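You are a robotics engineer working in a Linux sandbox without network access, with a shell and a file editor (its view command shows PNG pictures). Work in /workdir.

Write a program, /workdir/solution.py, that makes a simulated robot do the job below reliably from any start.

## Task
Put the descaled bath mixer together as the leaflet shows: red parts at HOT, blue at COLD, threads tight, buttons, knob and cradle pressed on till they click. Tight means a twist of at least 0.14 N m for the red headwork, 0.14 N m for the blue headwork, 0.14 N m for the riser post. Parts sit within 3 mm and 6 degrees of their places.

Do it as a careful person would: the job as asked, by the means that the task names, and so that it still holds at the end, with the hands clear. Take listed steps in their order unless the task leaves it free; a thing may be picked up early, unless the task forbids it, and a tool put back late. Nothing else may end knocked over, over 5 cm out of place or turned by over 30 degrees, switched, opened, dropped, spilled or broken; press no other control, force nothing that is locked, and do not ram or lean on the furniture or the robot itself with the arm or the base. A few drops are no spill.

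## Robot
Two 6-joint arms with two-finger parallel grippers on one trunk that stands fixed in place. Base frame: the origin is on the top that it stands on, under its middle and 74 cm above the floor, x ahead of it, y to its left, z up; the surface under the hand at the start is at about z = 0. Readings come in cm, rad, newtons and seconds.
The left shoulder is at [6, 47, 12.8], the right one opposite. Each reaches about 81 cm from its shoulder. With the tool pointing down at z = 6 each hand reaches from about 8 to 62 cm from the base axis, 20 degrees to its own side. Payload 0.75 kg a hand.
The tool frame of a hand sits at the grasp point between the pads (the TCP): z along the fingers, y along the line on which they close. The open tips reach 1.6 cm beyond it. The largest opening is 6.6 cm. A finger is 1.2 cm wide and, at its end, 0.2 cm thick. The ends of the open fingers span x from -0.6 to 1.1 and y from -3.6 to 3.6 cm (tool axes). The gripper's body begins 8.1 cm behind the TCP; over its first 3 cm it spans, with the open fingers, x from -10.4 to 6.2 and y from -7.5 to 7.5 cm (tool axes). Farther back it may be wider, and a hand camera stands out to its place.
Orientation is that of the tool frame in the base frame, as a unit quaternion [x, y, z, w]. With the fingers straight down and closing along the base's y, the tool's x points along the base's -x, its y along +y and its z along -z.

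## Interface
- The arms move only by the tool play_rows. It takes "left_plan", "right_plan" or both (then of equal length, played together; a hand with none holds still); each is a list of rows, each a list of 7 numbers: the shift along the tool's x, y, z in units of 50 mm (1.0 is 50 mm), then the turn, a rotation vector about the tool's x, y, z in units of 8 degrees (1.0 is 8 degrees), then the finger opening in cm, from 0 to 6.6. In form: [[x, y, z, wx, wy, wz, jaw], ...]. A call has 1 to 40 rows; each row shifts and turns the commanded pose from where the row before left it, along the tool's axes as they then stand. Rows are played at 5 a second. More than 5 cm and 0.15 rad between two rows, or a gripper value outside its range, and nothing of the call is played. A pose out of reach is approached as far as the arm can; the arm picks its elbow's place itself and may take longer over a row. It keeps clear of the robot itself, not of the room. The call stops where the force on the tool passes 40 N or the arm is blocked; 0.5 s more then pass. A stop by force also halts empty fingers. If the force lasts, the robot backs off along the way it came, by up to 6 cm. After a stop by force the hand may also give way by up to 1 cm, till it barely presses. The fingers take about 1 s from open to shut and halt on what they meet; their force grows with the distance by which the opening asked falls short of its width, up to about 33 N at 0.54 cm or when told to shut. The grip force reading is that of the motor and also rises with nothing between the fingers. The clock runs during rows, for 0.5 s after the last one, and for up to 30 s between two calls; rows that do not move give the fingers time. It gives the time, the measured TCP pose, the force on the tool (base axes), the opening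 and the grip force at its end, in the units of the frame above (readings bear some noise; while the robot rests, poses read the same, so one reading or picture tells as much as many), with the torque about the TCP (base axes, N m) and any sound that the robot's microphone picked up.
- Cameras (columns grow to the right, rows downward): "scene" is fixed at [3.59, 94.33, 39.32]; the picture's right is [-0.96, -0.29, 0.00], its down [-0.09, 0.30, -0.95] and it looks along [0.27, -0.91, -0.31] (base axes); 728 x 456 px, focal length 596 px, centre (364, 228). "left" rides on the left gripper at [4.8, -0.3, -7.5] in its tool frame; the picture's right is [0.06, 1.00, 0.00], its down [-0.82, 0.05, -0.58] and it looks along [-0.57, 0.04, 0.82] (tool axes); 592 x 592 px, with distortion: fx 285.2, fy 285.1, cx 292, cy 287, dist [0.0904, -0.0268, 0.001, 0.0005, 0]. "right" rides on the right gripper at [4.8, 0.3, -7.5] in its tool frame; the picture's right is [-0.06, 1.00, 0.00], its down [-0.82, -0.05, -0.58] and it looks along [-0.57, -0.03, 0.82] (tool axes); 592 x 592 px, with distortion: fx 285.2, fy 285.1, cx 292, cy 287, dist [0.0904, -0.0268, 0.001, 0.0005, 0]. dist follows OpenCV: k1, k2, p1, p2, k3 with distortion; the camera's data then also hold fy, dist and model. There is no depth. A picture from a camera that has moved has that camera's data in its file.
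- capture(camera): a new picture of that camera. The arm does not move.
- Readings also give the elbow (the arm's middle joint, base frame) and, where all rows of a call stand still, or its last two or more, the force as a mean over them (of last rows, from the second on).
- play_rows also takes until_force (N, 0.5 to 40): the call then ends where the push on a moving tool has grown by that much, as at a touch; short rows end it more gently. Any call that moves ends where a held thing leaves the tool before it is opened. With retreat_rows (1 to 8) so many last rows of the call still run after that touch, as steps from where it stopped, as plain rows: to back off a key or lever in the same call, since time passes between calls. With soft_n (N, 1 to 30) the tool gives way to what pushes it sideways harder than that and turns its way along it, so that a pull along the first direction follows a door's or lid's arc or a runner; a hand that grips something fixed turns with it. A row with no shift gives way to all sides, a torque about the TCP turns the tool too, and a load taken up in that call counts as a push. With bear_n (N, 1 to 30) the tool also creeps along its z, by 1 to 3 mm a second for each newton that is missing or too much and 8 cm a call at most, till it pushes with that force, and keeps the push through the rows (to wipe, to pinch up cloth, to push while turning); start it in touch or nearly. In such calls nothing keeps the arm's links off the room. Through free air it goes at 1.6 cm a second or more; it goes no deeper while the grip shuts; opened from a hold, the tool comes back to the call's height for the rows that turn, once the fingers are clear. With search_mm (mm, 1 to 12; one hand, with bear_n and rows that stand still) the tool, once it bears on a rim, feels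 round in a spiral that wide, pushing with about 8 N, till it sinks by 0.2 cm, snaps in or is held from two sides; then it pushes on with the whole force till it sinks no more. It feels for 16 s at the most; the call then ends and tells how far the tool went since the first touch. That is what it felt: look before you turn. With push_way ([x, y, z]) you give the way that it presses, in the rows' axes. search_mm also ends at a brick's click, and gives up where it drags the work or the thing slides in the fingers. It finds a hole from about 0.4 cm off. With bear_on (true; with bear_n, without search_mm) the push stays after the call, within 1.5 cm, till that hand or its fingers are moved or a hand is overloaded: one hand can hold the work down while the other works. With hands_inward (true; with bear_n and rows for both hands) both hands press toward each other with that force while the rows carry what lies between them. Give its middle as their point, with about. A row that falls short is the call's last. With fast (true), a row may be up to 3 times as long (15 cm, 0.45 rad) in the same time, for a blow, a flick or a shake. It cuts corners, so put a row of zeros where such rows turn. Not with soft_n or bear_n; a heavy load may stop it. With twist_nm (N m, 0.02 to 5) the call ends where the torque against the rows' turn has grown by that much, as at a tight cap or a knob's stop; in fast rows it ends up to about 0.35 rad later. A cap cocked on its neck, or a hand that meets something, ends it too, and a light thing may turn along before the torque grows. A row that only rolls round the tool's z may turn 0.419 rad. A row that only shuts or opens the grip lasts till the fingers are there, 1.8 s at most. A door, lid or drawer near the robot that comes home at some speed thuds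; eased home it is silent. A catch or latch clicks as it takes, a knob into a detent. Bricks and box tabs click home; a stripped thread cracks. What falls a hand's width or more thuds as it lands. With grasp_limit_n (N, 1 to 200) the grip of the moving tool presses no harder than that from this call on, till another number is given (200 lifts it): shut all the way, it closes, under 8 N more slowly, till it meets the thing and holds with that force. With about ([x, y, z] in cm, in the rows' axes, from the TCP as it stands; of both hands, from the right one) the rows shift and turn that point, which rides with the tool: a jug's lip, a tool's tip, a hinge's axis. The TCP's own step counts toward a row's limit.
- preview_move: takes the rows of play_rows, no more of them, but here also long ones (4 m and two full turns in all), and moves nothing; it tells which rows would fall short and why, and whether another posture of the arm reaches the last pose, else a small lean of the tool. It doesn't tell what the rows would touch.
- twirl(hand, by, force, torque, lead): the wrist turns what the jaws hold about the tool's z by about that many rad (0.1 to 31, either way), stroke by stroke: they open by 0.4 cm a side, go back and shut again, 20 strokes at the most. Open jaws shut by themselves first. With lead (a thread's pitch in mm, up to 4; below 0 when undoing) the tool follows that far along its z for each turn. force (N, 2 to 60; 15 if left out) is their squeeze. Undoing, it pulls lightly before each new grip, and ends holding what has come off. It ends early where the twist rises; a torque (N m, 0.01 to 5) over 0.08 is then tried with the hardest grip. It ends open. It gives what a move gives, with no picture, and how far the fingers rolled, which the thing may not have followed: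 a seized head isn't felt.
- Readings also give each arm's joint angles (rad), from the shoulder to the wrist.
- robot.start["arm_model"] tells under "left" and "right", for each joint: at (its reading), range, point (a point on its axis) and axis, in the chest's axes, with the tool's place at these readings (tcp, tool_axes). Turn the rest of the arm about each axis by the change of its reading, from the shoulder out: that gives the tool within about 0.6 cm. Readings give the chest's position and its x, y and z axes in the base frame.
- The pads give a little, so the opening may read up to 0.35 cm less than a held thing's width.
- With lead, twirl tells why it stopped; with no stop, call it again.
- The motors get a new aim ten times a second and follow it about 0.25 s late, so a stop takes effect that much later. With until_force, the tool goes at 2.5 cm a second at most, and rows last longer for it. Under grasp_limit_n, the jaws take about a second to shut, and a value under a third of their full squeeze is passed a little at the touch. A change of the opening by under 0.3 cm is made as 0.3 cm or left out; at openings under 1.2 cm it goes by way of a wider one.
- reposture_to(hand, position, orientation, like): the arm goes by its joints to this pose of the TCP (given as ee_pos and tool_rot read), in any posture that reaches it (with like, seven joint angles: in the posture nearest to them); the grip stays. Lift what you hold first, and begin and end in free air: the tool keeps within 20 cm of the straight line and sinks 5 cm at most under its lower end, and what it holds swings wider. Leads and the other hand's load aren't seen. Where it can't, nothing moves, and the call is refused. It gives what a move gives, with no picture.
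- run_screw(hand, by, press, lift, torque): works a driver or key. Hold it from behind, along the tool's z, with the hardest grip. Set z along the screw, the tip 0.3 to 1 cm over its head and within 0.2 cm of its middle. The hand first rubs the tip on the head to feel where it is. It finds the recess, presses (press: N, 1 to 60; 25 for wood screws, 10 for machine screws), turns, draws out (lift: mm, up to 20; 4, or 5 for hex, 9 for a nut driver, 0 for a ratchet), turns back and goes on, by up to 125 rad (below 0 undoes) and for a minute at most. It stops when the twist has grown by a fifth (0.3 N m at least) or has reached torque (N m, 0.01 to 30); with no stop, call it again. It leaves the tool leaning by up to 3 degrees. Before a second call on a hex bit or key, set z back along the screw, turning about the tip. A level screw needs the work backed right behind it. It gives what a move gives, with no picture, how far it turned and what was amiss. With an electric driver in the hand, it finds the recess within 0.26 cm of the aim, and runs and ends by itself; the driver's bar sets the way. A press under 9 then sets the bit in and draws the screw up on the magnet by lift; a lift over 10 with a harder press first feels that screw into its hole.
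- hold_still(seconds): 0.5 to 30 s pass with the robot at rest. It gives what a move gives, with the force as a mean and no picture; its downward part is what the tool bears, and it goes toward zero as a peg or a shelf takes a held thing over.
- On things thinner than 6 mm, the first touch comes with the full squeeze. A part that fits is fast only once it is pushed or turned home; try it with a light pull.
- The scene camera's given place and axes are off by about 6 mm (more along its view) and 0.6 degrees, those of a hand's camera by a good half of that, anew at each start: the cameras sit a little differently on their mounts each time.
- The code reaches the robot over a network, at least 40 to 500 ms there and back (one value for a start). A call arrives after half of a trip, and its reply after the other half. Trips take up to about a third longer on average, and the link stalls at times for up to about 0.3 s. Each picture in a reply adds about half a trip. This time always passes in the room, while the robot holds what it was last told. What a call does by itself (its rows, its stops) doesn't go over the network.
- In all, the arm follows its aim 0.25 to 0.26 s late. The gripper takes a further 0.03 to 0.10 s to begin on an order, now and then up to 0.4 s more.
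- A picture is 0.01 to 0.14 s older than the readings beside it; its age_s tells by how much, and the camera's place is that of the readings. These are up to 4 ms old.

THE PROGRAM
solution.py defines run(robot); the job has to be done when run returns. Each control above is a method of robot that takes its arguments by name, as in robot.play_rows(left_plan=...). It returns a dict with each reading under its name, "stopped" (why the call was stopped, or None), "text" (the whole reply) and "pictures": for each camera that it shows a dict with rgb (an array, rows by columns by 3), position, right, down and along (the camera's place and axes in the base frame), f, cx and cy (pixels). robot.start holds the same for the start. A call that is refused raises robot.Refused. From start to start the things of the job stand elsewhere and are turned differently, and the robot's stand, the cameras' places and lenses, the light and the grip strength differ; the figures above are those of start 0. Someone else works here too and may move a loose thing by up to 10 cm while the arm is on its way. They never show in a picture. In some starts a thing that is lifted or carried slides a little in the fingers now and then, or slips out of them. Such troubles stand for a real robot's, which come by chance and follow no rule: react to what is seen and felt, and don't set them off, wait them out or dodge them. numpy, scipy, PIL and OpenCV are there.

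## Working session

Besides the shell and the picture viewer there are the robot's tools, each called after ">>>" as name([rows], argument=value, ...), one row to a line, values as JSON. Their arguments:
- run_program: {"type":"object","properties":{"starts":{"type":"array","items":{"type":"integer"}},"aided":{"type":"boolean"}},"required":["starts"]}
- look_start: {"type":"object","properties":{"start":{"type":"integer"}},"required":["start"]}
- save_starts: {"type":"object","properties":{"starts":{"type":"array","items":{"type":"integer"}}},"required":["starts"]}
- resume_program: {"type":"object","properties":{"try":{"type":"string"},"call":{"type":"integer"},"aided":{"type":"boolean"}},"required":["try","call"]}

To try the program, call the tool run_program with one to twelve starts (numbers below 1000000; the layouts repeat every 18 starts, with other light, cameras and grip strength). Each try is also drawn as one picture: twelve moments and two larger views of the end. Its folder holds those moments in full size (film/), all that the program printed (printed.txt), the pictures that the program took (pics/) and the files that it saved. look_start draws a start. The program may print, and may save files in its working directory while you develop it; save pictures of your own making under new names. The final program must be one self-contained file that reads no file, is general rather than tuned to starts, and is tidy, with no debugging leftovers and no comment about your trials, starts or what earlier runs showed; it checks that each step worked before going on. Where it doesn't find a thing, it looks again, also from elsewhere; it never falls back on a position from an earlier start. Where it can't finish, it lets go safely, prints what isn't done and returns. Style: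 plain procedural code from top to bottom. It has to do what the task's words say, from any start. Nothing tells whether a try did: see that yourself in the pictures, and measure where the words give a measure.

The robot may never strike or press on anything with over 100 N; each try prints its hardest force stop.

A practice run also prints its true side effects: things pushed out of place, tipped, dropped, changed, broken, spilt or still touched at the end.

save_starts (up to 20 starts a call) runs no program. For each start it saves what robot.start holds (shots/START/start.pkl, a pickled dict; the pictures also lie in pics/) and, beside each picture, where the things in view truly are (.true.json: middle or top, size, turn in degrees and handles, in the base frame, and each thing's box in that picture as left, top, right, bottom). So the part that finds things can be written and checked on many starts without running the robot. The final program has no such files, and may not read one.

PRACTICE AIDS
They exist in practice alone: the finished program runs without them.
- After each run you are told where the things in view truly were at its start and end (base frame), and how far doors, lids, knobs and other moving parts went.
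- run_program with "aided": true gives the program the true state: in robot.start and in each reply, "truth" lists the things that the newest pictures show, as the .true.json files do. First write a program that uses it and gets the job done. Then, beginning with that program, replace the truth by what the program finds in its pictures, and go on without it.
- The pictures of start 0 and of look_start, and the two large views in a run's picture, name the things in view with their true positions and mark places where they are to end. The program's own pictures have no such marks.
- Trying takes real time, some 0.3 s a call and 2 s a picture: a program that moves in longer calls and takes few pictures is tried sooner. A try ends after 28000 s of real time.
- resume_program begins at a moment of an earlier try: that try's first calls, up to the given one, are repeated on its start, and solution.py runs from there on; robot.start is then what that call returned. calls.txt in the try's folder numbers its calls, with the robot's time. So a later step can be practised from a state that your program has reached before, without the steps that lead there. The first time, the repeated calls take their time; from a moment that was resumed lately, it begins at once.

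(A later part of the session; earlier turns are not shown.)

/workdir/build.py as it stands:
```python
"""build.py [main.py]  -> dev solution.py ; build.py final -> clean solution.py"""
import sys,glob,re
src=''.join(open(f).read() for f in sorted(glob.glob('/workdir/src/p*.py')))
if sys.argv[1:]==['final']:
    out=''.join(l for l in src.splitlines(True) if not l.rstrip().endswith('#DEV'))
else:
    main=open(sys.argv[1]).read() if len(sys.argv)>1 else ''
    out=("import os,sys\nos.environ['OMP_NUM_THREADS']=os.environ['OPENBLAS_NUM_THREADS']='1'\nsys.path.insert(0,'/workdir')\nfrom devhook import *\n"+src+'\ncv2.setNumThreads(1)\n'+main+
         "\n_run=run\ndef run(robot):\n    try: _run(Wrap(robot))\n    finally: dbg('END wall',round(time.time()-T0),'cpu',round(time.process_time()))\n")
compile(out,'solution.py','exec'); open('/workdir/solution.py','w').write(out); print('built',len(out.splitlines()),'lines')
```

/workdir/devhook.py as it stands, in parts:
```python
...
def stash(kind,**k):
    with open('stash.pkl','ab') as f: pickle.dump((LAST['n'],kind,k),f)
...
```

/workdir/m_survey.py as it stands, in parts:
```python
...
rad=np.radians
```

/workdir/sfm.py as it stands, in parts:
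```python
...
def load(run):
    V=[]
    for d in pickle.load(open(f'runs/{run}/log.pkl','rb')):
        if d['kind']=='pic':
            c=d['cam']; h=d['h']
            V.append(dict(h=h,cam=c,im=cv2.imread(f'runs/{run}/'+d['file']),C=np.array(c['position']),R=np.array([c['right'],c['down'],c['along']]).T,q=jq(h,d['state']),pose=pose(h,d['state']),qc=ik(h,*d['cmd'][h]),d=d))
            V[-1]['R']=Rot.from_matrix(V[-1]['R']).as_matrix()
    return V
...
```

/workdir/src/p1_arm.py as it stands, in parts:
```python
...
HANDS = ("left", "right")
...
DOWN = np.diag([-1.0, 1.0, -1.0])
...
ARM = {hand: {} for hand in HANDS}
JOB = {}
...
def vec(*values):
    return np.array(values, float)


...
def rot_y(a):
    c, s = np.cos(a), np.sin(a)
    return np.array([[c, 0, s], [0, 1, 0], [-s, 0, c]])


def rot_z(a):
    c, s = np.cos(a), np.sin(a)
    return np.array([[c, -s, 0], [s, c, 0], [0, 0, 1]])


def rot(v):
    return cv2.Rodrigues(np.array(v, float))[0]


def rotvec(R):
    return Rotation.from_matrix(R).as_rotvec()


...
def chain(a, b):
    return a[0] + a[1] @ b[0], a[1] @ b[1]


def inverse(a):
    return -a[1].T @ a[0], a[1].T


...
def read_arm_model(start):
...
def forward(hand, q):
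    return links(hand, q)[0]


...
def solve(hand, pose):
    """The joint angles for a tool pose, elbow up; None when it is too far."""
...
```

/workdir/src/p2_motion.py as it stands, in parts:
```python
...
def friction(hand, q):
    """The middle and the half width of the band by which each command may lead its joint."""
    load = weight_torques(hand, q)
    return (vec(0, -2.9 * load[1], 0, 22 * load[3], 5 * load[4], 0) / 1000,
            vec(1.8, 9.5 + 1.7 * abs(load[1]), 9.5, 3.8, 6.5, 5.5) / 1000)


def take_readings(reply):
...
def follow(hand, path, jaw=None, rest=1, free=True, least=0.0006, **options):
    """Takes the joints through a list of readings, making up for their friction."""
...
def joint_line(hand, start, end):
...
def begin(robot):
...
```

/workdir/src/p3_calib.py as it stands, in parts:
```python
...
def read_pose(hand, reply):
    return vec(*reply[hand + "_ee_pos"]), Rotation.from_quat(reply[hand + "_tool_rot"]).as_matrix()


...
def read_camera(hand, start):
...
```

>>> run_program(starts=[11,0,1,2,3,5,7,9])

```text
start 11: the program ran to its end; ended at 175 s after 112 calls; force stops 0; side effects: none; picture: runs/007_start11/film.png
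truly, at the start (base frame, cm): bath mixer body middle [25.8, 0.8, 4.6], turned -90.0 degrees; washer jumper middle [30.5, 36.8, 2.3], turned 128.0 degrees; bell shroud middle [24.2, 40.5, 2.0], turned 26.0 degrees; washer jumper middle [29.1, 29.9, 2.3], turned 138.0 degrees; bell shroud middle [41.3, 31.9, 2.4], turned 98.0 degrees; diverter piston middle [35.3, 20.6, 2.4], turned -121.0 degrees; cross handle middle [20.7, -24.5, 1.8], turned -91.0 degrees; shower handset middle [35.6, -29.9, 3.4], turned -96.0 degrees; red headwork middle [35.8, 39.5, 2.1], turned 127.0 degrees; red index button middle [24.9, 28.8, 1.5], turned 110.0 degrees; blue headwork middle [40.3, 21.3, 2.1], turned -140.0 degrees; blue index button middle [23.8, 19.2, 1.1], turned 121.0 degrees; diverter knob middle [32.0, 22.2, 1.9], turned -96.0 degrees; riser post middle [29.2, -23.3, 2.1], turned 95.0 degrees; handset cradle middle [27.6, -34.0, 3.1], turned -96.0 degrees; bath mixer leaflet middle [53.5, -8.1, 13.3], turned -94.0 degrees
truly, at the end (base frame, cm): bath mixer body middle [25.8, 0.8, 4.6], turned -90.0 degrees; washer jumper middle [30.5, 36.8, 2.3], turned 128.0 degrees; bell shroud middle [24.2, 40.5, 2.0], turned 26.0 degrees; washer jumper middle [29.1, 29.9, 2.3], turned 138.0 degrees; bell shroud middle [41.3, 31.9, 2.4], turned 98.0 degrees; diverter piston middle [35.3, 20.6, 2.4], turned -121.0 degrees; cross handle middle [20.7, -24.5, 1.8], turned -91.0 degrees; cross handle middle [17.7, -33.6, 1.8], turned 127.0 degrees; shower handset middle [35.6, -29.9, 3.4], turned -96.0 degrees; red headwork middle [35.8, 39.5, 2.1], turned 127.0 degrees; red index button middle [24.9, 28.8, 1.5], turned 110.0 degrees; blue headwork middle [40.3, 21.3, 2.1],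 turned -140.0 degrees; blue index button middle [23.8, 19.2, 1.1], turned 121.0 degrees; diverter knob middle [32.0, 22.2, 1.9], turned -96.0 degrees; riser post middle [29.2, -23.3, 2.1], turned 95.0 degrees; handset cradle middle [27.6, -34.0, 3.1], turned -96.0 degrees

start 0: the program ran to its end; ended at 73 s after 39 calls; force stops 0; side effects: none; picture: runs/007_start0/film.png
truly, at the start (base frame, cm): bath mixer body middle [33.8, 4.1, 4.6], turned -94.0 degrees; washer jumper middle [31.7, 36.3, 2.3], turned -176.0 degrees; bell shroud middle [47.2, 42.3, 2.0], turned -56.0 degrees; washer jumper middle [36.9, 40.8, 2.3], turned -4.0 degrees; bell shroud middle [42.0, 20.7, 2.2], turned 9.0 degrees; diverter piston middle [31.2, 25.8, 2.4], turned -102.0 degrees; cross handle middle [23.8, -20.8, 1.8], turned -172.0 degrees; cross handle middle [21.1, -31.8, 1.8], turned -76.0 degrees; shower handset middle [39.0, -26.5, 3.4], turned -94.0 degrees; red headwork middle [25.4, 43.2, 1.1], turned 128.0 degrees; red index button middle [26.2, 30.5, 1.5], turned 33.0 degrees; blue headwork middle [47.1, 34.9, 2.1], turned -26.0 degrees; blue index button middle [22.2, 12.6, 0.7], turned -145.0 degrees; diverter knob middle [35.9, 24.3, 1.9], turned 179.0 degrees; riser post middle [32.0, -19.4, 6.2], turned -94.0 degrees; handset cradle middle [31.2, -30.9, 3.1], turned -94.0 degrees
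truly, at the end (base frame, cm): bath mixer body middle [33.8, 4.1, 4.6], turned -94.0 degrees; washer jumper middle [31.7, 36.3, 2.3], turned -176.0 degrees; bell shroud middle [47.2, 42.3, 2.0], turned -56.0 degrees; washer jumper middle [36.9, 40.8, 2.3], turned -4.0 degrees; bell shroud middle [42.0, 20.7, 2.2], turned 9.0 degrees; diverter piston middle [31.2, 25.8, 2.4], turned -102.0 degrees; cross handle middle [23.8, -20.8, 1.8], turned -172.0 degrees; cross handle middle [21.1, -31.8, 1.8], turned -76.0 degrees; shower handset middle [39.0, -26.5, 3.4], turned -94.0 degrees; red headwork middle [25.4, 43.2, 1.1], turned 128.0 degrees; red index button middle [26.2, 30.5, 1.5], turned 33.0 degrees; blue headwork middle [47.1, 34.9, 2.1], turned -26.0 degrees; blue index button middle [22.2, 12.6, 0.7], turned -145.0 degrees; diverter knob middle [35.9, 24.3, 1.9], turned 179.0 degrees; riser post middle [32.0, -19.4, 6.2], turned -94.0 degrees; handset cradle middle [31.2, -30.9, 3.1], turned -94.0 degrees

start 1: the program ran to its end; ended at 78 s after 39 calls; force stops 0; side effects: none; picture: runs/007_start1/film.png
truly, at the start (base frame, cm): bath mixer body middle [31.0, 1.8, 4.6], turned -80.0 degrees; washer jumper middle [28.9, 33.8, 2.3], turned -1.0 degrees; bell shroud middle [37.3, 31.7, 2.1], turned -161.0 degrees; washer jumper middle [12.0, 27.8, 0.6], turned -87.0 degrees; bell shroud middle [36.5, 22.8, 2.4], turned -154.0 degrees; diverter piston middle [29.2, 30.3, 2.4], turned -96.0 degrees; cross handle middle [28.7, -21.3, 1.8], turned -79.0 degrees; cross handle middle [25.7, -32.5, 1.3], turned -37.0 degrees; shower handset middle [43.9, -26.0, 3.4], turned -79.0 degrees; red headwork middle [25.2, 26.5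, 2.1], turned 141.0 degrees; red index button middle [19.1, 25.6, 1.5], turned -80.0 degrees; blue headwork middle [33.8, 37.5, 2.1], turned -72.0 degrees; blue index button middle [21.7, 21.7, 1.5], turned 103.0 degrees; diverter knob middle [25.5, 22.0, 1.9], turned -80.0 degrees; riser post middle [35.5, -22.5, 2.1], turned 122.0 degrees; handset cradle middle [37.5, -32.3, 3.1], turned -79.0 degrees
truly, at the end (base frame, cm): bath mixer body middle [31.0, 1.8, 4.6], turned -80.0 degrees; washer jumper middle [28.9, 33.8, 2.3], turned -1.0 degrees; bell shroud middle [37.3, 31.7, 2.1], turned -161.0 degrees; washer jumper middle [12.0, 27.8, 0.6], turned -87.0 degrees; bell shroud middle [36.5, 22.8, 2.4], turned -154.0 degrees; diverter piston middle [29.2, 30.3, 2.4], turned -96.0 degrees; cross handle middle [28.7, -21.3, 1.8], turned -79.0 degrees; cross handle middle [25.7, -32.5, 1.3], turned -37.0 degrees; shower handset middle [43.9, -26.0, 3.4], turned -79.0 degrees; red headwork middle [25.2, 26.5, 2.1], turned 141.0 degrees; red index button middle [19.1, 25.6, 1.5], turned -80.0 degrees; blue index button middle [21.7, 21.7, 1.5], turned 103.0 degrees; diverter knob middle [25.5, 22.0, 1.9], turned -80.0 degrees; riser post middle [35.5, -22.5, 2.1], turned 122.0 degrees; handset cradle middle [37.5, -32.3, 3.1], turned -79.0 degrees; valve parts board middle [26.0, 29.4, 1.0], turned -80.0 degrees

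start 2: the program ran to its end; ended at 94 s after 39 calls; force stops 0; side effects: none; picture: runs/007_start2/film.png
truly, at the start (base frame, cm): bath mixer body middle [27.8, -1.1, 4.6], turned 117.0 degrees; washer jumper middle [10.0, 22.6, 0.6], turned -71.0 degrees; bell shroud middle [20.6, 33.4, 2.4], turned -147.0 degrees; washer jumper middle [16.1, 25.6, 2.3], turned -76.0 degrees; bell shroud middle [23.4, 23.9, 2.4], turned 115.0 degrees; diverter piston middle [28.5, 35.2, 2.4], turned 140.0 degrees; cross handle middle [28.4, -25.8, 1.8], turned 162.0 degrees; cross handle middle [30.9, -39.4, 1.8], turned 155.0 degrees; shower handset middle [45.9, -29.8, 3.4], turned -76.0 degrees; red headwork middle [33.3, 33.6, 1.3], turned 40.0 degrees; red index button middle [13.7, 19.5, 1.1], turned -45.0 degrees; blue headwork middle [31.7, 25.5, 4.2], turned -76.0 degrees; blue index button middle [16.2, 14.4, 1.5], turned 90.0 degrees; diverter knob middle [24.1, 17.6, 1.9], turned -76.0 degrees; riser post middle [37.0, -25.3, 6.2], turned -76.0 degrees; handset cradle middle [39.9, -36.4, 3.1], turned -76.0 degrees
truly, at the end (base frame, cm): bath mixer body middle [27.8, -1.1, 4.6], turned 117.0 degrees; washer jumper middle [10.0, 22.6, 0.6], turned -71.0 degrees; bell shroud middle [20.6, 33.4, 2.4], turned -147.0 degrees; washer jumper middle [16.1, 25.6, 2.3], turned -76.0 degrees; bell shroud middle [23.4, 23.9, 2.4], turned 115.0 degrees; diverter piston middle [28.5, 35.2, 2.4], turned 140.0 degrees; cross handle middle [28.4, -25.8, 1.8], turned 162.0 degrees; cross handle middle [30.9, -39.4, 1.8], turned 155.0 degrees; shower handset middle [45.9, -29.8, 3.4], turned -76.0 degrees; red headwork middle [33.3, 33.6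, 1.3], turned 40.0 degrees; red index button middle [13.7, 19.5, 1.1], turned -45.0 degrees; blue headwork middle [31.7, 25.5, 4.2], turned -76.0 degrees; blue index button middle [16.2, 14.4, 1.5], turned 90.0 degrees; diverter knob middle [24.1, 17.6, 1.9], turned -76.0 degrees; riser post middle [37.0, -25.3, 6.2], turned -76.0 degrees; handset cradle middle [39.9, -36.4, 3.1], turned -76.0 degrees

start 3: the program ran to its end; ended at 77 s after 39 calls; force stops 0; side effects: none; picture: runs/007_start3/film.png
truly, at the start (base frame, cm): bath mixer body middle [35.4, 1.7, 4.6], turned 105.0 degrees; washer jumper middle [12.2, 32.2, 1.7], turned 80.0 degrees; bell shroud middle [24.4, 35.1, 2.4], turned -75.0 degrees; washer jumper middle [28.1, 39.8, 2.3], turned 44.0 degrees; bell shroud middle [26.2, 28.3, 2.4], turned -75.0 degrees; diverter piston middle [32.4, 25.6, 2.4], turned -109.0 degrees; cross handle middle [32.5, -22.5, 1.8], turned -79.0 degrees; cross handle middle [34.1, -30.8, 1.8], turned -79.0 degrees; shower handset middle [47.7, -27.2, 3.4], turned -79.0 degrees; red headwork middle [17.9, 34.8, 2.1], turned -54.0 degrees; red index button middle [16.0, 25.7, 1.5], turned 135.0 degrees; blue headwork middle [33.1, 33.7, 1.8], turned -36.0 degrees; blue index button middle [20.2, 3.0, 0.7], turned -40.0 degrees; diverter knob middle [25.4, 22.2, 1.9], turned -75.0 degrees; riser post middle [39.1, -22.2, 6.2], turned -79.0 degrees; handset cradle middle [41.3, -33.5, 3.1], turned -79.0 degrees
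truly, at the end (base frame, cm): bath mixer body middle [35.4, 1.7, 4.6], turned 105.0 degrees; diverter piston middle [32.4, 25.6, 2.4], turned -109.0 degrees; cross handle middle [32.5, -22.5, 1.8], turned -79.0 degrees; cross handle middle [34.1, -30.8, 1.8], turned -79.0 degrees; shower handset middle [47.7, -27.2, 3.4], turned -79.0 degrees; blue headwork middle [33.1, 33.7, 1.8], turned -36.0 degrees; blue index button middle [20.2, 3.0, 0.7], turned -40.0 degrees; diverter knob middle [25.4, 22.2, 1.9], turned -75.0 degrees; riser post middle [39.1, -22.2, 6.2], turned -79.0 degrees; handset cradle middle [41.3, -33.5, 3.1], turned -79.0 degrees; valve parts board middle [25.2, 29.6, 1.0], turned -75.0 degrees; orange towel middle [46.1, 50.0, 2.5], its own corners [[44.3, 57.9, 0.5], [37.1, 45.7, 1.5], [56.1, 47.5, 0.3], [41.3, 55.0, 5.4]], 24% lying open; shower parts board middle [40.2, -28.1, 2.2], turned -79.0 degrees

start 5: the program ran to its end; ended at 73 s after 39 calls; force stops 0; side effects: none; picture: runs/007_start5/film.png
truly, at the start (base frame, cm): bath mixer body middle [33.0, 1.3, 4.6], turned -95.0 degrees; washer jumper middle [26.0, 37.7, 2.3], turned -26.0 degrees; bell shroud middle [34.9, 39.0, 2.4], turned -179.0 degrees; washer jumper middle [34.3, 33.3, 2.3], turned -47.0 degrees; bell shroud middle [35.7, 27.6, 2.4], turned -95.0 degrees; diverter piston middle [41.2, 19.9, 2.4], turned 96.0 degrees; cross handle middle [24.7, -21.1, 1.8], turned -95.0 degrees; cross handle middle [18.2, -33.5, 1.1], turned -65.0 degrees; shower handset middle [38.0, -29.8, 3.4], turned -95.0 degrees; red headwork middle [40.8, 37.3, 2.1], turned -23.0 degrees; red index button middle [22.8, 22.0, 0.7], turned 101.0 degrees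; blue headwork middle [26.0, 31.3, 2.1], turned -142.0 degrees; blue index button middle [22.5, 12.7, 0.7], turned 72.0 degrees; diverter knob middle [32.9, 22.2, 1.9], turned -95.0 degrees; riser post middle [33.1, -16.2, 2.6], turned -41.0 degrees; handset cradle middle [30.2, -34.1, 3.1], turned -95.0 degrees
truly, at the end (base frame, cm): bath mixer body middle [33.0, 1.3, 4.6], turned -95.0 degrees; washer jumper middle [26.0, 37.7, 2.3], turned -26.0 degrees; bell shroud middle [34.9, 39.0, 2.4], turned -179.0 degrees; washer jumper middle [34.3, 33.3, 2.3], turned -47.0 degrees; bell shroud middle [35.7, 27.6, 2.4], turned -95.0 degrees; diverter piston middle [41.2, 19.9, 2.4], turned 96.0 degrees; cross handle middle [24.7, -21.1, 1.8], turned -95.0 degrees; cross handle middle [18.2, -33.5, 1.1], turned -65.0 degrees; shower handset middle [38.0, -29.8, 3.4], turned -95.0 degrees; red headwork middle [40.8, 37.3, 2.1], turned -23.0 degrees; red index button middle [22.8, 22.0, 0.7], turned 101.0 degrees; blue headwork middle [26.0, 31.3, 2.1], turned -142.0 degrees; blue index button middle [22.5, 12.7, 0.7], turned 72.0 degrees; diverter knob middle [32.9, 22.2, 1.9], turned -95.0 degrees; riser post middle [33.1, -16.2, 2.6], turned -41.0 degrees; handset cradle middle [30.2, -34.1, 3.1], turned -95.0 degrees

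start 7: the program ran to its end; ended at 85 s after 39 calls; force stops 0; side effects: none; picture: runs/007_start7/film.png
truly, at the start (base frame, cm): bath mixer body middle [35.9, -2.9, 4.6], turned -82.0 degrees; washer jumper middle [33.0, 28.4, 2.3], turned -173.0 degrees; bell shroud middle [36.9, 36.8, 2.1], turned 97.0 degrees; washer jumper middle [21.6, 26.1, 2.3], turned -149.0 degrees; bell shroud middle [38.4, 30.1, 2.4], turned 131.0 degrees; diverter piston middle [18.2, 32.6, 0.8], turned 100.0 degrees; cross handle middle [34.0, -20.7, 1.4], turned -84.0 degrees; cross handle middle [33.2, -35.3, 1.8], turned -87.0 degrees; shower handset middle [47.2, -33.6, 3.4], turned -87.0 degrees; red headwork middle [41.3, 19.9, 2.1], turned 120.0 degrees; red index button middle [25.1, 21.4, 1.5], turned -82.0 degrees; blue headwork middle [25.8, 32.3, 2.1], turned 98.0 degrees; blue index button middle [21.5, 8.7, 0.7], turned -112.0 degrees; diverter knob middle [32.1, 19.7, 1.9], turned 26.0 degrees; riser post middle [30.2, -29.7, 1.8], turned -167.0 degrees; handset cradle middle [39.9, -38.9, 3.1], turned -87.0 degrees
truly, at the end (base frame, cm): bath mixer body middle [35.9, -2.9, 4.6], turned -82.0 degrees; washer jumper middle [33.0, 28.4, 2.3], turned -173.0 degrees; bell shroud middle [36.9, 36.8, 2.1], turned 97.0 degrees; washer jumper middle [21.6, 26.1, 2.3], turned -149.0 degrees; bell shroud middle [38.4, 30.1, 2.4], turned 131.0 degrees; diverter piston middle [18.2, 32.6, 0.8], turned 100.0 degrees; cross handle middle [34.0, -20.7, 1.4], turned -84.0 degrees; cross handle middle [33.2, -35.3, 1.8], turned -87.0 degrees; shower handset middle [47.2, -33.6, 3.4], turned -87.0 degrees; red headwork middle [41.3, 19.9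, 2.1], turned 120.0 degrees; red index button middle [25.1, 21.4, 1.5], turned -82.0 degrees; blue headwork middle [25.8, 32.3, 2.1], turned 98.0 degrees; blue index button middle [21.5, 8.7, 0.7], turned -112.0 degrees; diverter knob middle [32.1, 19.7, 1.9], turned 26.0 degrees; riser post middle [30.2, -29.7, 1.8], turned -167.0 degrees; handset cradle middle [39.9, -38.9, 3.1], turned -87.0 degrees

start 9: the program ran to its end; ended at 89 s after 39 calls; force stops 0; side effects: none; picture: runs/007_start9/film.png
truly, at the start (base frame, cm): bath mixer body middle [30.3, 2.1, 4.6], turned -85.0 degrees; washer jumper middle [36.3, 31.6, 2.3], turned -98.0 degrees; bell shroud middle [17.4, 37.1, 2.4], turned -29.0 degrees; washer jumper middle [23.3, 37.1, 2.3], turned -65.0 degrees; bell shroud middle [25.8, 21.9, 2.4], turned -87.0 degrees; diverter piston middle [29.1, 30.0, 2.4], turned -69.0 degrees; cross handle middle [24.2, -21.5, 1.8], turned 13.0 degrees; cross handle middle [25.2, -30.1, 1.8], turned 2.0 degrees; shower handset middle [40.5, -27.7, 3.4], turned -85.0 degrees; red headwork middle [37.8, 37.6, 2.1], turned -18.0 degrees; red index button middle [20.5, 26.8, 1.5], turned -85.0 degrees; blue headwork middle [37.0, 24.2, 2.1], turned -166.0 degrees; blue index button middle [20.2, 21.7, 1.5], turned -31.0 degrees; diverter knob middle [31.8, 17.5, 1.0], turned -167.0 degrees; riser post middle [33.0, -16.6, 1.7], turned -33.0 degrees; handset cradle middle [33.5, -33.3, 3.1], turned -85.0 degrees
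truly, at the end (base frame, cm): bath mixer body middle [30.3, 2.1, 4.6], turned -85.0 degrees; washer jumper middle [36.3, 31.6, 2.3], turned -98.0 degrees; bell shroud middle [17.4, 37.1, 2.4], turned -29.0 degrees; washer jumper middle [23.3, 37.1, 2.3], turned -65.0 degrees; bell shroud middle [25.8, 21.9, 2.4], turned -87.0 degrees; diverter piston middle [29.1, 30.0, 2.4], turned -69.0 degrees; cross handle middle [24.2, -21.5, 1.8], turned 13.0 degrees; cross handle middle [25.2, -30.1, 1.8], turned 2.0 degrees; shower handset middle [40.5, -27.7, 3.4], turned -85.0 degrees; red headwork middle [37.8, 37.6, 2.1], turned -18.0 degrees; red index button middle [20.5, 26.8, 1.5], turned -85.0 degrees; blue headwork middle [37.0, 24.2, 2.1], turned -166.0 degrees; blue index button middle [20.2, 21.7, 1.5], turned -31.0 degrees; diverter knob middle [31.8, 17.5, 1.0], turned -167.0 degrees; riser post middle [33.0, -16.6, 1.7], turned -33.0 degrees; handset cradle middle [33.5, -33.3, 3.1], turned -85.0 degrees
```

```bash
cd /workdir && tail -n 1 runs/007_start*/dbg.txt && grep -v follow runs/007_start11/dbg.txt && grep follow runs/007_start11/dbg.txt | head -70; cat mont.py
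```

```text
==> runs/007_start0/dbg.txt <==
[39 73s] END wall 137 cpu 1

==> runs/007_start1/dbg.txt <==
[39 78s] END wall 147 cpu 1

==> runs/007_start11/dbg.txt <==
[112 175s] END wall 324 cpu 3

==> runs/007_start2/dbg.txt <==
[39 94s] END wall 171 cpu 1

==> runs/007_start3/dbg.txt <==
[39 77s] END wall 146 cpu 1

==> runs/007_start5/dbg.txt <==
[39 73s] END wall 138 cpu 1

==> runs/007_start7/dbg.txt <==
[39 85s] END wall 147 cpu 1

==> runs/007_start9/dbg.txt <==
[39 89s] END wall 163 cpu 1
[41 78s] jaw 6.6 6.59
[43 79s] jaw 4 4
[45 80s] jaw 2 2.02
[47 82s] jaw 0.6 0.61
[49 83s] jaw 0 0
[54 93s] jaw 6.6 6.59
[56 94s] jaw 4 4
[58 96s] jaw 2 2.02
[60 97s] jaw 0.6 0.61
[62 98s] jaw 0 0
[89 155s] fine 0 0 [1.11 0.98 3.79]
[90 156s] fine 0 1 [ 0.01 -0.92 -0.31]
[91 157s] fine 0 2 [-1.19  1.88 -1.51]
[92 157s] fine 1 0 [ 1.63 -1.36  3.08]
[93 158s] fine 1 1 [-2.07 -0.36 -0.82]
[94 159s] fine 1 2 [ 0.43 -1.96  0.68]
[95 160s] fine 2 0 [-2.76  0.59 -1.34]
[96 161s] fine 2 1 [1.04 0.39 0.76]
[97 162s] fine 2 2 [ 0.74 -1.01 -0.44]
[98 163s] fine 3 0 [ 0.88  2.25 -0.02]
[99 164s] fine 3 1 [-0.42 -1.35  0.78]
[100 164s] fine 3 2 [-1.42 -0.15 -1.92]
[101 166s] fine 4 0 [ 0.98 -0.42  0.29]
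[102 167s] fine 4 1 [-1.92  1.58 -1.51]
[103 168s] fine 4 2 [ 1.68 -1.32 -0.01]
[104 168s] fine 5 0 [-2.62  1.26 -0.56]
[105 169s] fine 5 1 [ 1.58 -1.44  0.64]
[106 170s] fine 5 2 [ 0.18  1.76 -1.66]
[107 171s] fine 6 0 [ 0.53 -1.34  0.73]
[108 172s] fine 6 1 [ 0.53  1.46 -0.57]
[109 173s] fine 6 2 [-0.17 -1.84  1.33]
[110 174s] fine 7 0 [0.5  1.18 1.03]
[111 174s] fine 7 1 [ 0.5  -0.72  0.43]
[112 175s] fine 7 2 [-0.2  -1.42 -2.67]
[112 175s] END wall 324 cpu 3
  [1 4s] follow right [ -712. -1086.  1173.     5.  -101.  -717.] [ -9.1   1.9   5.5   4.7  -6.3 -10.4]
  [2 6s] follow left [ -44. -637.  892.  -68. -209.  -49.] [-3.6  5.7  5.   2.7 -5.9 -9. ]
  [4 10s] follow left [  41. -129.  118.  145. -225. 1610.] [ 8.8 -2.5  1.4 -4.3  0.5 19.9]
  [6 14s] follow left [  500.   430.  -386.  -351.   249. -1086.] [-2.5 -1.1 -2.8 -1.5  4.2 -9.7]
  [8 17s] follow left [  46.  196. -184.  324.  -67. 1113.] [ 2.4  0.9 -0.5 -6.4 -4.9  3.7]
  [10 21s] follow left [   32.   251.  -331.  -244.   198. -1553.] [-1.3  0.  -2.1 -0.2  4.1 -3.1]
  [12 25s] follow left [ -248.  -305.   437.   279.  -447. -1863.] [ 7.4  1.1  3.  -5.  -1.2  6.4]
  [14 27s] follow left [-352.  100. -182.  -76.  220.  410.] [-7.2  2.4 -5.9 10.   5.7 -3.9]
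  [16 31s] follow left [-168.  243. -337. -139.  146. 1133.] [ 1.8 -1.1  2.9 -1.2 -2.8  5.1]
  [18 34s] follow left [  53.   87. -145.  231.   86. 1292.] [-2.9  3.2 -5.4  2.6  9.9 -6.5]
  [20 38s] follow left [  827. -1109.  1058.  -119.   -37.  -323.] [ 21.7   0.2  16.9 -17.5 -22.4  19.3]
  [21 40s] follow right [ 718.  227.  -44.   65. -129.  727.] [ 9.   2.9  3.6  0.1 -5.2 16.6]
  [23 44s] follow right [  -44.  -114.   110.  -155.  -222. -1610.] [ -7.    5.2  -3.7  -4.    5.  -11.5]
  [25 48s] follow right [-506.  425. -380.  362.  249. 1070.] [ 0.3  3.7 -5.6  5.   8.4  1.8]
  [27 51s] follow right [  -36.   189.  -180.  -331.   -80. -1103.] [  1.4  -5.4   7.1   2.1 -15.1  -2. ]
  [29 56s] follow right [ -42.  258. -334.  251.  212. 1552.] [-3.8  4.8 -3.9  2.3  9.5  2.8]
  [31 60s] follow right [ 271. -314.  440. -289. -452. 1875.] [ 3.2 -1.8  1.4 -2.6  0.3 -0. ]
  [33 62s] follow right [ 334.   99. -173.   94.  214. -417.] [ 1.7 -1.2  2.   0.1  1.3  4.9]
  [35 66s] follow right [  171.   246.  -343.   121.   150. -1135.] [-0.9 -2.5  4.4 -7.7 -3.  -2.8]
  [37 69s] follow right [  -55.    97.  -157.  -219.    84. -1299.] [ 2.8  5.6 -6.3  0.1  4.8  4.3]
  [39 73s] follow right [ -821. -1111.  1064.   111.   -35.   331.] [-19.4   4.2   8.5  11.9 -14.9 -17.7]
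  [40 76s] follow left [-960.  803. -274. -256. -382. -877.] [-2.   1.5  6.3  8.1 -2.6 -9.2]
  [52 88s] follow left [ 942. -796.  258.  265.  416.  868.] [ 2.6  6.  -0.5 -7.7 11.2  9.4]
  [53 92s] follow right [ 963.  796. -268.  256. -387.  877.] [  5.4  -1.3   4.9 -11.9  -0.5   8.6]
  [65 104s] follow right [-961. -794.  261. -266.  412. -882.] [-18.1   7.3   0.9   6.7   4.8 -25.1]
  [66 109s] follow right [  745.   763.  -372.   850. -1059. -1331.] [ -2.1   6.8 -12.5 -29.    1.1  15.7]
  [67 112s] follow left [-748.  747. -447.   23. -323. -765.] [ 4.6 -1.4 -4.6 15.6  0.1 -5.7]
  [69 116s] follow left [   -7.     6.    10.   -23.    -5. -1559.] [-2.7  4.5  5.3 -7.  -4.7  5.9]
  [71 118s] follow left [  4.  -8. -13.  14.  10. -12.] [ 1.6 -4.  -8.5  7.4  5.7 -6.5]
  [73 121s] follow left [ -2.   7.  14. -12. -16. 794.] [-0.4  3.1  5.6 -4.4 -9.8  2. ]
  [75 126s] follow left [  -0.   -7.  -15.    9.   22. 2359.] [ -0.5  -4.  -10.1   4.7  12.3   4.5]
  [77 127s] follow right [  28.  135.  168.  758. -142. -762.] [  7.4  -5.3   7.3   5.8 -13.3  -3.5]
  [78 131s] follow left [   -3.    11.    23.    -8.   -28. -1586.] [ -2.7   7.2  13.1  -3.9 -15.2 -10.5]
  [80 135s] follow left [    4.   -13.   -23.    11.    26. -1558.] [  0.5  -6.  -10.3   7.   11.    2.4]
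  [82 136s] follow left [  1.   9.  17. -15. -21.  -3.] [ 0.6  3.3  7.1 -8.3 -9.8 -0.3]
  [84 139s] follow left [ -1.  -6. -16.  10.  20. 797.] [-0.6 -2.8 -9.3  1.5  9.7 11.8]
  [86 144s] follow left [  -3.   10.   17.   -5.  -15. 2339.] [-2.7  7.7  7.6 -4.1 -5.6 -5.1]
  [88 151s] follow right [ -786.  -901.   226. -1590.  1185.  2088.] [-30.9   5.3  19.2  23.2 -10.5 -27.7]
  [89 155s] follow left [   50.   255.  -409.    11.   145. -1519.] [  0.1  -1.  -11.1   7.2  11.6  -0. ]
  [90 156s] follow left [  0.   2.  10. -11. -14.  -5.] [ 0.5  1.3 -0.9 -4.  -2.4 -5.3]
  [91 157s] follow left [ 0. -3.  9.  3.  5.  8.] [ 0.4 -1.8  7.7 -1.1  2.5  3. ]
  [92 157s] follow left [ -9.  18. -28.   3.  -9. -15.] [ 0.4 -0.9 -8.8  1.6 -1.5 -3.7]
  [93 158s] follow left [-4.  2. 11. -2.  5.  8.] [-4.2  0.7  1.7 -0.8  3.2  4.2]
  [94 159s] follow left [  1.  -1.  -3.   4. -11. -11.] [-3.1 -0.4 -1.6  2.8 -7.6 -7.2]
  [95 160s] follow left [ 63. -23.  94.  -6. -59.  74.] [-2.5 -5.6 12.8 -3.  -4.6  3.8]
  [96 161s] follow left [  4.  10. -22.   4.  13.  -8.] [ 1.9  4.2 -8.7  1.1  8.9 -4.2]
  [97 162s] follow left [ -1.  -2.   7.  -4. -12.  11.] [ 1.   2.4 -2.1 -2.6 -3.3  7.2]
  [98 163s] follow left [-100.  -28.    2.    5.   29. -110.] [ 3.3 -4.4  6.5  2.8 -1.6 -0.9]
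  [99 164s] follow left [ -6.   9. -16.  -3.   9.  -1.] [-2.3  4.9 -9.8 -0.5  7.7 -2.3]
  [100 164s] follow left [  1.  -7.  20.  -2. -16.   7.] [-1.6 -2.3  9.8 -2.3 -8.   4.6]
  [101 166s] follow left [-20. -39. 114.   4. -80. -36.] [ 0.8 -0.9  0.3  1.2 -5.  -9.3]
  [102 167s] follow left [-2.  1.  5. -3. 11. 15.] [-0.7  0.2  4.5 -2.2  6.1  5.7]
  [103 168s] follow left [  1.   2.  -8.   5. -12. -12.] [ 0.2  2.1 -3.3  2.8 -5.7 -6.2]
  [104 168s] follow left [  37.   50. -117.   -7.   82.   52.] [-1.3 -3.3  6.7 -4.1  4.5  7.1]
  [105 169s] follow left [  2.   7. -14.   5.  -6. -11.] [ 0.6  3.3 -7.   0.9 -1.9 -3.5]
  [106 170s] follow left [ 2. -2. 11. -1.  4.  6.] [2.  0.9 4.2 0.3 2.1 2.5]
  [107 171s] follow left [ 62. -29.  25.  -3.  -6.  62.] [ 0.1  2.4 -5.9 -2.8  0.4  0.3]
  [108 172s] follow left [ 0. -7. 14.  8. -7.  1.] [ 0.2 -4.2  8.   5.9 -6.5  1.5]
  [109 173s] follow left [  1.   7. -16. -16.   9.  -4.] [ 1.1  2.5 -8.1 -9.8  3.2 -1.8]
  [110 174s] follow left [ -12.   97. -167.   14.   69.  -13.] [ 0.4 -5.2  4.6  4.7 -3.2 -3.6]
  [111 174s] follow left [ -2.  13. -18.  -2.  15.   5.] [ -1.5   7.9 -13.7   2.2  11.7   0.9]
  [112 175s] follow left [  0.  -8.  22.  -6. -25.  -1.] [ -0.6   0.3   8.4  -3.8 -13.4  -0.6]
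import sys,cv2,numpy as np
def mont(files,out,cols=3,scale=1.0,labels=None):
    ims=[cv2.imread(f) if isinstance(f,str) else f for f in files]
    ims=[cv2.resize(i,None,fx=scale,fy=scale,interpolation=cv2.INTER_AREA if scale<1 else cv2.INTER_CUBIC) for i in ims]
    h=max(i.shape[0] for i in ims); w=max(i.shape[1] for i in ims)
    rows=(len(ims)+cols-1)//cols
    M=np.zeros((rows*h,cols*w,3),np.uint8)
    for k,i in enumerate(ims):
        M[k//cols*h:k//cols*h+i.shape[0],k%cols*w:k%cols*w+i.shape[1]]=i
        lab=labels[k] if labels else (files[k].split('/')[-1] if isinstance(files[k],str) else str(k))
        cv2.putText(M,lab,(k%cols*w+3,k//cols*h+14),0,0.45,(0,255,255),1)
    cv2.imwrite(out,M)
if __name__=='__main__':
    mont(sys.argv[4:],sys.argv[1],int(sys.argv[2]),float(sys.argv[3]))
```

```bash
cd /workdir && cat >> lib.py <<'E'
def records(run):
    out=[]
    with open(f'/workdir/runs/{run}/rec.pkl','rb') as f:
        while True:
            try: out.append(pickle.load(f))
            except EOFError: return out
def stashes(run):
    out=[]
    with open(f'/workdir/runs/{run}/stash.pkl','rb') as f:
        while True:
            try: out.append(pickle.load(f))
            except EOFError: return out
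def with_rgb(run,d):
    d=dict(d,pictures={c:dict(p,rgb=cv2.imread(f'/workdir/runs/{run}/'+p['file'])[:,:,::-1].copy()) for c,p in d['pictures'].items()}); return d
def boot(run):
    R=records(run); st=with_rgb(run,R[0][3]); read_arm_model(st)
    for h in HANDS: ARM[h].pop('mount_seen',None); ARM[h].pop('q',None); read_camera(h,st)
    return R
E
cat > t_fr.py <<'E'
from lib import *
R=boot('007_start11')
h='left'; pose=read_pose(h,R[0][3]); qp=solve(h,pose); qcp=qp
for n,name,k,d,_ in R[1:]:
    if name=='play_rows' and h+'_plan' in k:
        for r in k[h+'_plan']: pose=chain(pose,(5*vec(*r[:3]),rot(rad(8)*vec(*r[3:6]))))
        q=solve(h,read_pose(h,d)); qc=solve(h,pose)
        if n>66 or n<20: print(n,len(k[h+'_plan']),'dqc',np.round(1000*(qc-qcp)),'dq',np.round(1000*(q-qp),1),'lag',np.round(1000*(qc-q),1))
        qp,qcp=q,qc
print(friction(h,q))
E
python3 t_fr.py
```

```text
2 9 dqc [ -41. -644.  898.  -75. -210.  -45.] dq [ -43.7 -637.7  893.6  -68.4 -209.4  -49. ] lag [ 2.6 -6.6  4.1 -6.2 -1.   4.2]
4 16 dqc [  37. -123.  116.  154. -226. 1603.] dq [  41.1 -128.7  117.6  144.7 -224.6 1609.8] lag [-1.4 -1.3  2.6  3.3 -2.5 -2.5]
6 17 dqc [  501.   447.  -400.  -352.   255. -1090.] dq [  500.4   430.5  -385.6  -351.2   249.1 -1085.8] lag [ -0.7  15.6 -11.4   2.6   3.8  -6.7]
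8 12 dqc [  44.  194. -185.  335.  -73. 1120.] dq [  46.   196.4 -184.5  323.7  -66.6 1113.4] lag [ -3.1  13.2 -11.8  13.7  -2.8  -0.2]
10 16 dqc [   34.   250.  -329.  -250.   205. -1560.] dq [   32.1   251.2  -331.1  -244.3   197.6 -1552.8] lag [-1.1 11.6 -9.9  7.6  4.3 -7.4]
12 17 dqc [ -257.  -336.   455.   287.  -459. -1870.] dq [ -247.7  -304.6   437.    279.2  -447.5 -1863.1] lag [-10.6 -20.2   8.4  15.2  -7.2 -13.9]
14 8 dqc [-342.  132. -194.  -97.  226.  429.] dq [-352.3   99.6 -181.7  -75.5  220.2  410. ] lag [-0.4 12.6 -3.6 -5.8 -1.   5.2]
16 14 dqc [-169.  242. -340. -138.  149. 1129.] dq [-168.5  243.3 -337.2 -139.5  146.2 1132.6] lag [-1.3 11.3 -6.1 -4.1  2.2  1.9]
18 13 dqc [  60.   83. -138.  234.   77. 1298.] dq [  53.5   87.4 -144.9  230.6   86.  1292.2] lag [ 5.1  6.8  0.5 -0.6 -7.   7.3]
67 13 dqc [-739.  766. -463.    7. -327. -756.] dq [-747.6  746.8 -446.7   23.3 -322.8 -764.7] lag [ -1.3  16.6 -10.5  -0.5  -7.5   0.4]
69 16 dqc [   -4.     1.    23.   -23.    -0. -1565.] dq [   -7.      5.8     9.6   -22.6    -4.7 -1559.2] lag [ 1.3 12.2  3.2 -0.5 -3.1 -5.4]
71 2 dqc [  6. -39. -24.  15.  13.  -6.] dq [  4.   -8.5 -13.5  14.4  10.3 -12.3] lag [  3.  -18.5  -6.9  -0.4  -0.8   1.1]
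73 9 dqc [ -5.  39.  27. -15. -18. 803.] dq [ -1.7   7.1  14.1 -11.8 -15.5 793.9] lag [-0.4 13.4  5.8 -3.8 -3.5 10. ]
75 23 dqc [   0.  -38.  -25.   13.   23. 2354.] dq [  -0.5   -6.9  -15.5    8.7   22.1 2358.7] lag [  0.1 -17.5  -3.3   0.8  -2.6   5.7]
78 16 dqc [   -0.    39.    28.   -14.   -25. -1586.] dq [   -2.7    10.9    23.     -8.2   -27.5 -1585.8] lag [ 2.5 11.   1.8 -4.7 -0.3  5.3]
80 16 dqc [    4.   -41.   -33.    11.    28. -1560.] dq [    3.7   -12.7   -23.4    10.9    26.2 -1557.9] lag [  2.7 -17.   -7.3  -4.3   1.2   3.3]
82 2 dqc [ -1.  41.  29. -14. -24.  -3.] dq [  0.6   8.8  17.4 -15.4 -20.8  -2.7] lag [ 1.5 14.7  4.1 -3.2 -1.7  3.5]
84 9 dqc [ -4. -38. -26.  15.  23. 797.] dq [ -1.3  -6.1 -16.5   9.9  19.6 797.5] lag [ -0.8 -17.   -5.9   1.8   1.6   3.2]
86 23 dqc [   0.   38.   28.   -7.  -22. 2345.] dq [  -2.7   10.3   17.    -5.3  -15.4 2339.4] lag [ 1.9 10.3  5.1  0.2 -5.5  8.3]
89 14 dqc [   50.   255.  -420.    10.   147. -1530.] dq [   50.    254.7  -409.2    11.    144.5 -1518.7] lag [ 1.8 10.4 -5.3 -1.2 -2.5 -3.1]
90 2 dqc [ -0.   1.  30. -15. -24.   0.] dq [  0.5   2.3  10.2 -11.2 -14.   -5.3] lag [  1.2   9.4  14.1  -4.6 -13.    2.4]
91 2 dqc [  0. -42.   1.  12.  15.  11.] dq [ 0.4 -3.1  8.6  3.   4.9  8.3] lag [  0.9 -29.2   7.    3.9  -2.8   5.1]
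92 1 dqc [-12.  60. -40.   1. -20. -23.] dq [ -9.4  18.2 -28.5   2.6  -9.4 -15.5] lag [ -2.1  12.2  -4.6   2.4 -13.4  -2.1]
93 1 dqc [-0.  1. 27. -9. 15. 15.] dq [-4.2  1.6 10.5 -2.3  4.6  7.9] lag [ 2.1 11.7 12.3 -4.3 -3.5  4.7]
94 1 dqc [  4. -42. -19.   8. -17. -15.] dq [  0.7  -1.1  -3.3   3.6 -10.8 -11.4] lag [  5.2 -29.1  -3.6   0.6  -9.5   0.8]
95 2 dqc [ 65. -16.  99.  -9. -54.  81.] dq [ 63.3 -23.1  94.4  -5.8 -59.2  73.7] lag [  7.3 -22.5   1.4  -2.9  -4.5   7.8]
96 2 dqc [  2.  46. -32.  11.  18. -15.] dq [  4.4   9.8 -21.5   4.1  13.5  -8. ] lag [ 5.4 13.4 -9.4  3.6 -0.   1. ]
97 2 dqc [ -5. -44.  28.  -9. -22.  16.] dq [ -0.9  -1.8   6.6  -3.7 -12.2  11.4] lag [  1.  -29.3  12.4  -1.6 -10.    5. ]
98 2 dqc [-102.  -23.  -23.    9.   43. -120.] dq [ -99.5  -27.9    2.3    5.4   29.1 -110. ] lag [ -1.9 -24.5 -12.4   2.2   4.4  -4.6]
99 1 dqc [ -3.  44.  -7. -10.   2.  12.] dq [ -5.6   9.3 -16.2  -3.3   9.3  -1.4] lag [ 0.4 10.3 -3.1 -4.8 -3.   8.8]
100 1 dqc [  6. -45.  29.  -0. -21.   2.] dq [  0.7  -7.2  19.5  -2.3 -15.6   6.9] lag [  5.6 -27.1   6.5  -2.6  -8.2   4.2]
101 2 dqc [-24. -37. 114.   8. -75. -38.] dq [-20.1 -39.5 114.5   3.9 -80.  -36.5] lag [  1.3 -25.    6.2   1.4  -3.4   2.7]
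102 2 dqc [-1. 40.  0. -8. 18. 20.] dq [-1.5  1.1  4.5 -3.4 11.  15. ] lag [ 1.8 13.4  1.8 -3.5  3.6  7.7]
103 2 dqc [  4.  -0. -19.  10. -19. -17.] dq [  0.9   2.1  -8.1   5.1 -11.7 -11.8] lag [ 5.1 11.2 -9.3  1.2 -3.7  2.9]
104 1 dqc [  38.   56. -125.  -10.   91.   55.] dq [  37.4   49.7 -117.2   -7.    82.1   52.1] lag [  6.1  17.1 -16.7  -1.5   4.9   6.1]
105 1 dqc [  1.   3.  -7.  12. -17. -18.] dq [  1.9   6.6 -13.7   5.   -6.4 -10.5] lag [ 5.5 13.7 -9.7  5.1 -6.2 -1.4]
106 1 dqc [  0. -43.  26.  -9.  15.  15.] dq [ 2.  -2.4 11.2 -0.6  3.9  6. ] lag [  3.6 -27.    5.1  -2.8   4.8   7.1]
107 2 dqc [ 63. -30.  30.   0. -20.  61.] dq [ 61.9 -28.7  24.6  -2.8  -6.2  62.1] lag [  5.  -28.6  10.9   0.4  -8.7   6.4]
108 2 dqc [ 0. -2.  6.  7. -0. -0.] dq [ 0.2 -6.6 13.9  8.5 -6.5  1.5] lag [  4.7 -24.4   2.9  -0.8  -2.2   4.8]
109 2 dqc [ -0.  44. -28. -13.  13. -11.] dq [  1.1   6.7 -16.1 -15.7   9.3  -3.6] lag [ 3.5 12.5 -8.6  1.5  1.5 -2.9]
110 1 dqc [ -15.  101. -172.   17.   73.   -9.] dq [ -12.4   96.6 -167.4   14.4   69.4  -13.2] lag [  0.7  16.9 -13.1   4.1   4.8   0.9]
111 1 dqc [ -0.   5.  -5. -12.   3.  15.] dq [ -1.5  13.2 -18.3  -2.5  14.8   4.5] lag [ 2.2  8.9  0.5 -5.6 -6.7 11. ]
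112 1 dqc [  3. -49.  33.  -2. -25. -12.] dq [  0.5  -7.6  22.1  -6.  -25.1  -1.5] lag [  5.  -32.8  11.7  -2.   -6.6   0.7]
(array([ 0.  , -0.02,  0.  , -0.  ,  0.  ,  0.  ]), array([0.  , 0.02, 0.01, 0.  , 0.01, 0.01]))
```

```bash
cd /workdir && cat > m_fric.py <<'E'
def run(robot):
    begin(robot); S=int(os.getcwd().split('start')[-1])
    h='left'
    def go(h,q,**k): follow(h,joint_line(h,ARM[h]['q'],q),**k)
    go('right',solve('right',(vec(20,-44,24),DOWN)))
    base={0:(vec(33,12,18),DOWN),1:(vec(30,30,15),DOWN),2:(vec(30,0,18),rot_z(-1.1)@rot_y(-0.4)@DOWN),3:(vec(33,12,18),DOWN)}[S]
    go(h,solve(h,base),rest=3)
    arm=ARM[h]; qc=arm['q']+friction(h,arm['q'])[0]+arm['lag']; q0=arm['q'].copy(); c0=qc.copy()
    def put(new,n=1):
        nonlocal qc
        st=chain(inverse(forward(h,qc)),forward(h,new)); qc=new
        rows=[[*map(float,np.r_[st[0]/5,np.degrees(rotvec(st[1]))/8]),6.6]]+[[0,0,0,0,0,0,6.6]]*(n-1)
        r=robot.play_rows(left_plan=rows); take_readings(r); rep('step')
    def rep(tag): dbg(tag,np.round(1000*(qc-c0)),np.round(1000*(arm['q']-q0),1),np.round(1000*(vec(*JOB['reply']['left_joint angles'])[arm['used']]*arm['signs']-q0)))
    def hold(t): take_readings(robot.hold_still(seconds=t)); rep('hold')
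    if S==3:
        for j in (1,2,4):
            for s in (1,1,-1,-1,-1,1):
                put(qc+np.eye(6)[j]*s*0.04); hold(0.5); hold(2)
        return
    hold(1)
    for s in (1,1,-1,-1):
        put(qc+s*vec(10,40,-30,15,20,15)/1000); hold(0.5); hold(0.5); hold(2)
    for s in (1,-1):
        for k in range(14): put(qc+s*vec(1,4,-3,1.5,2,1.5)/1000,2)
E
python3 build.py m_fric.py
```

```text
built 566 lines
```

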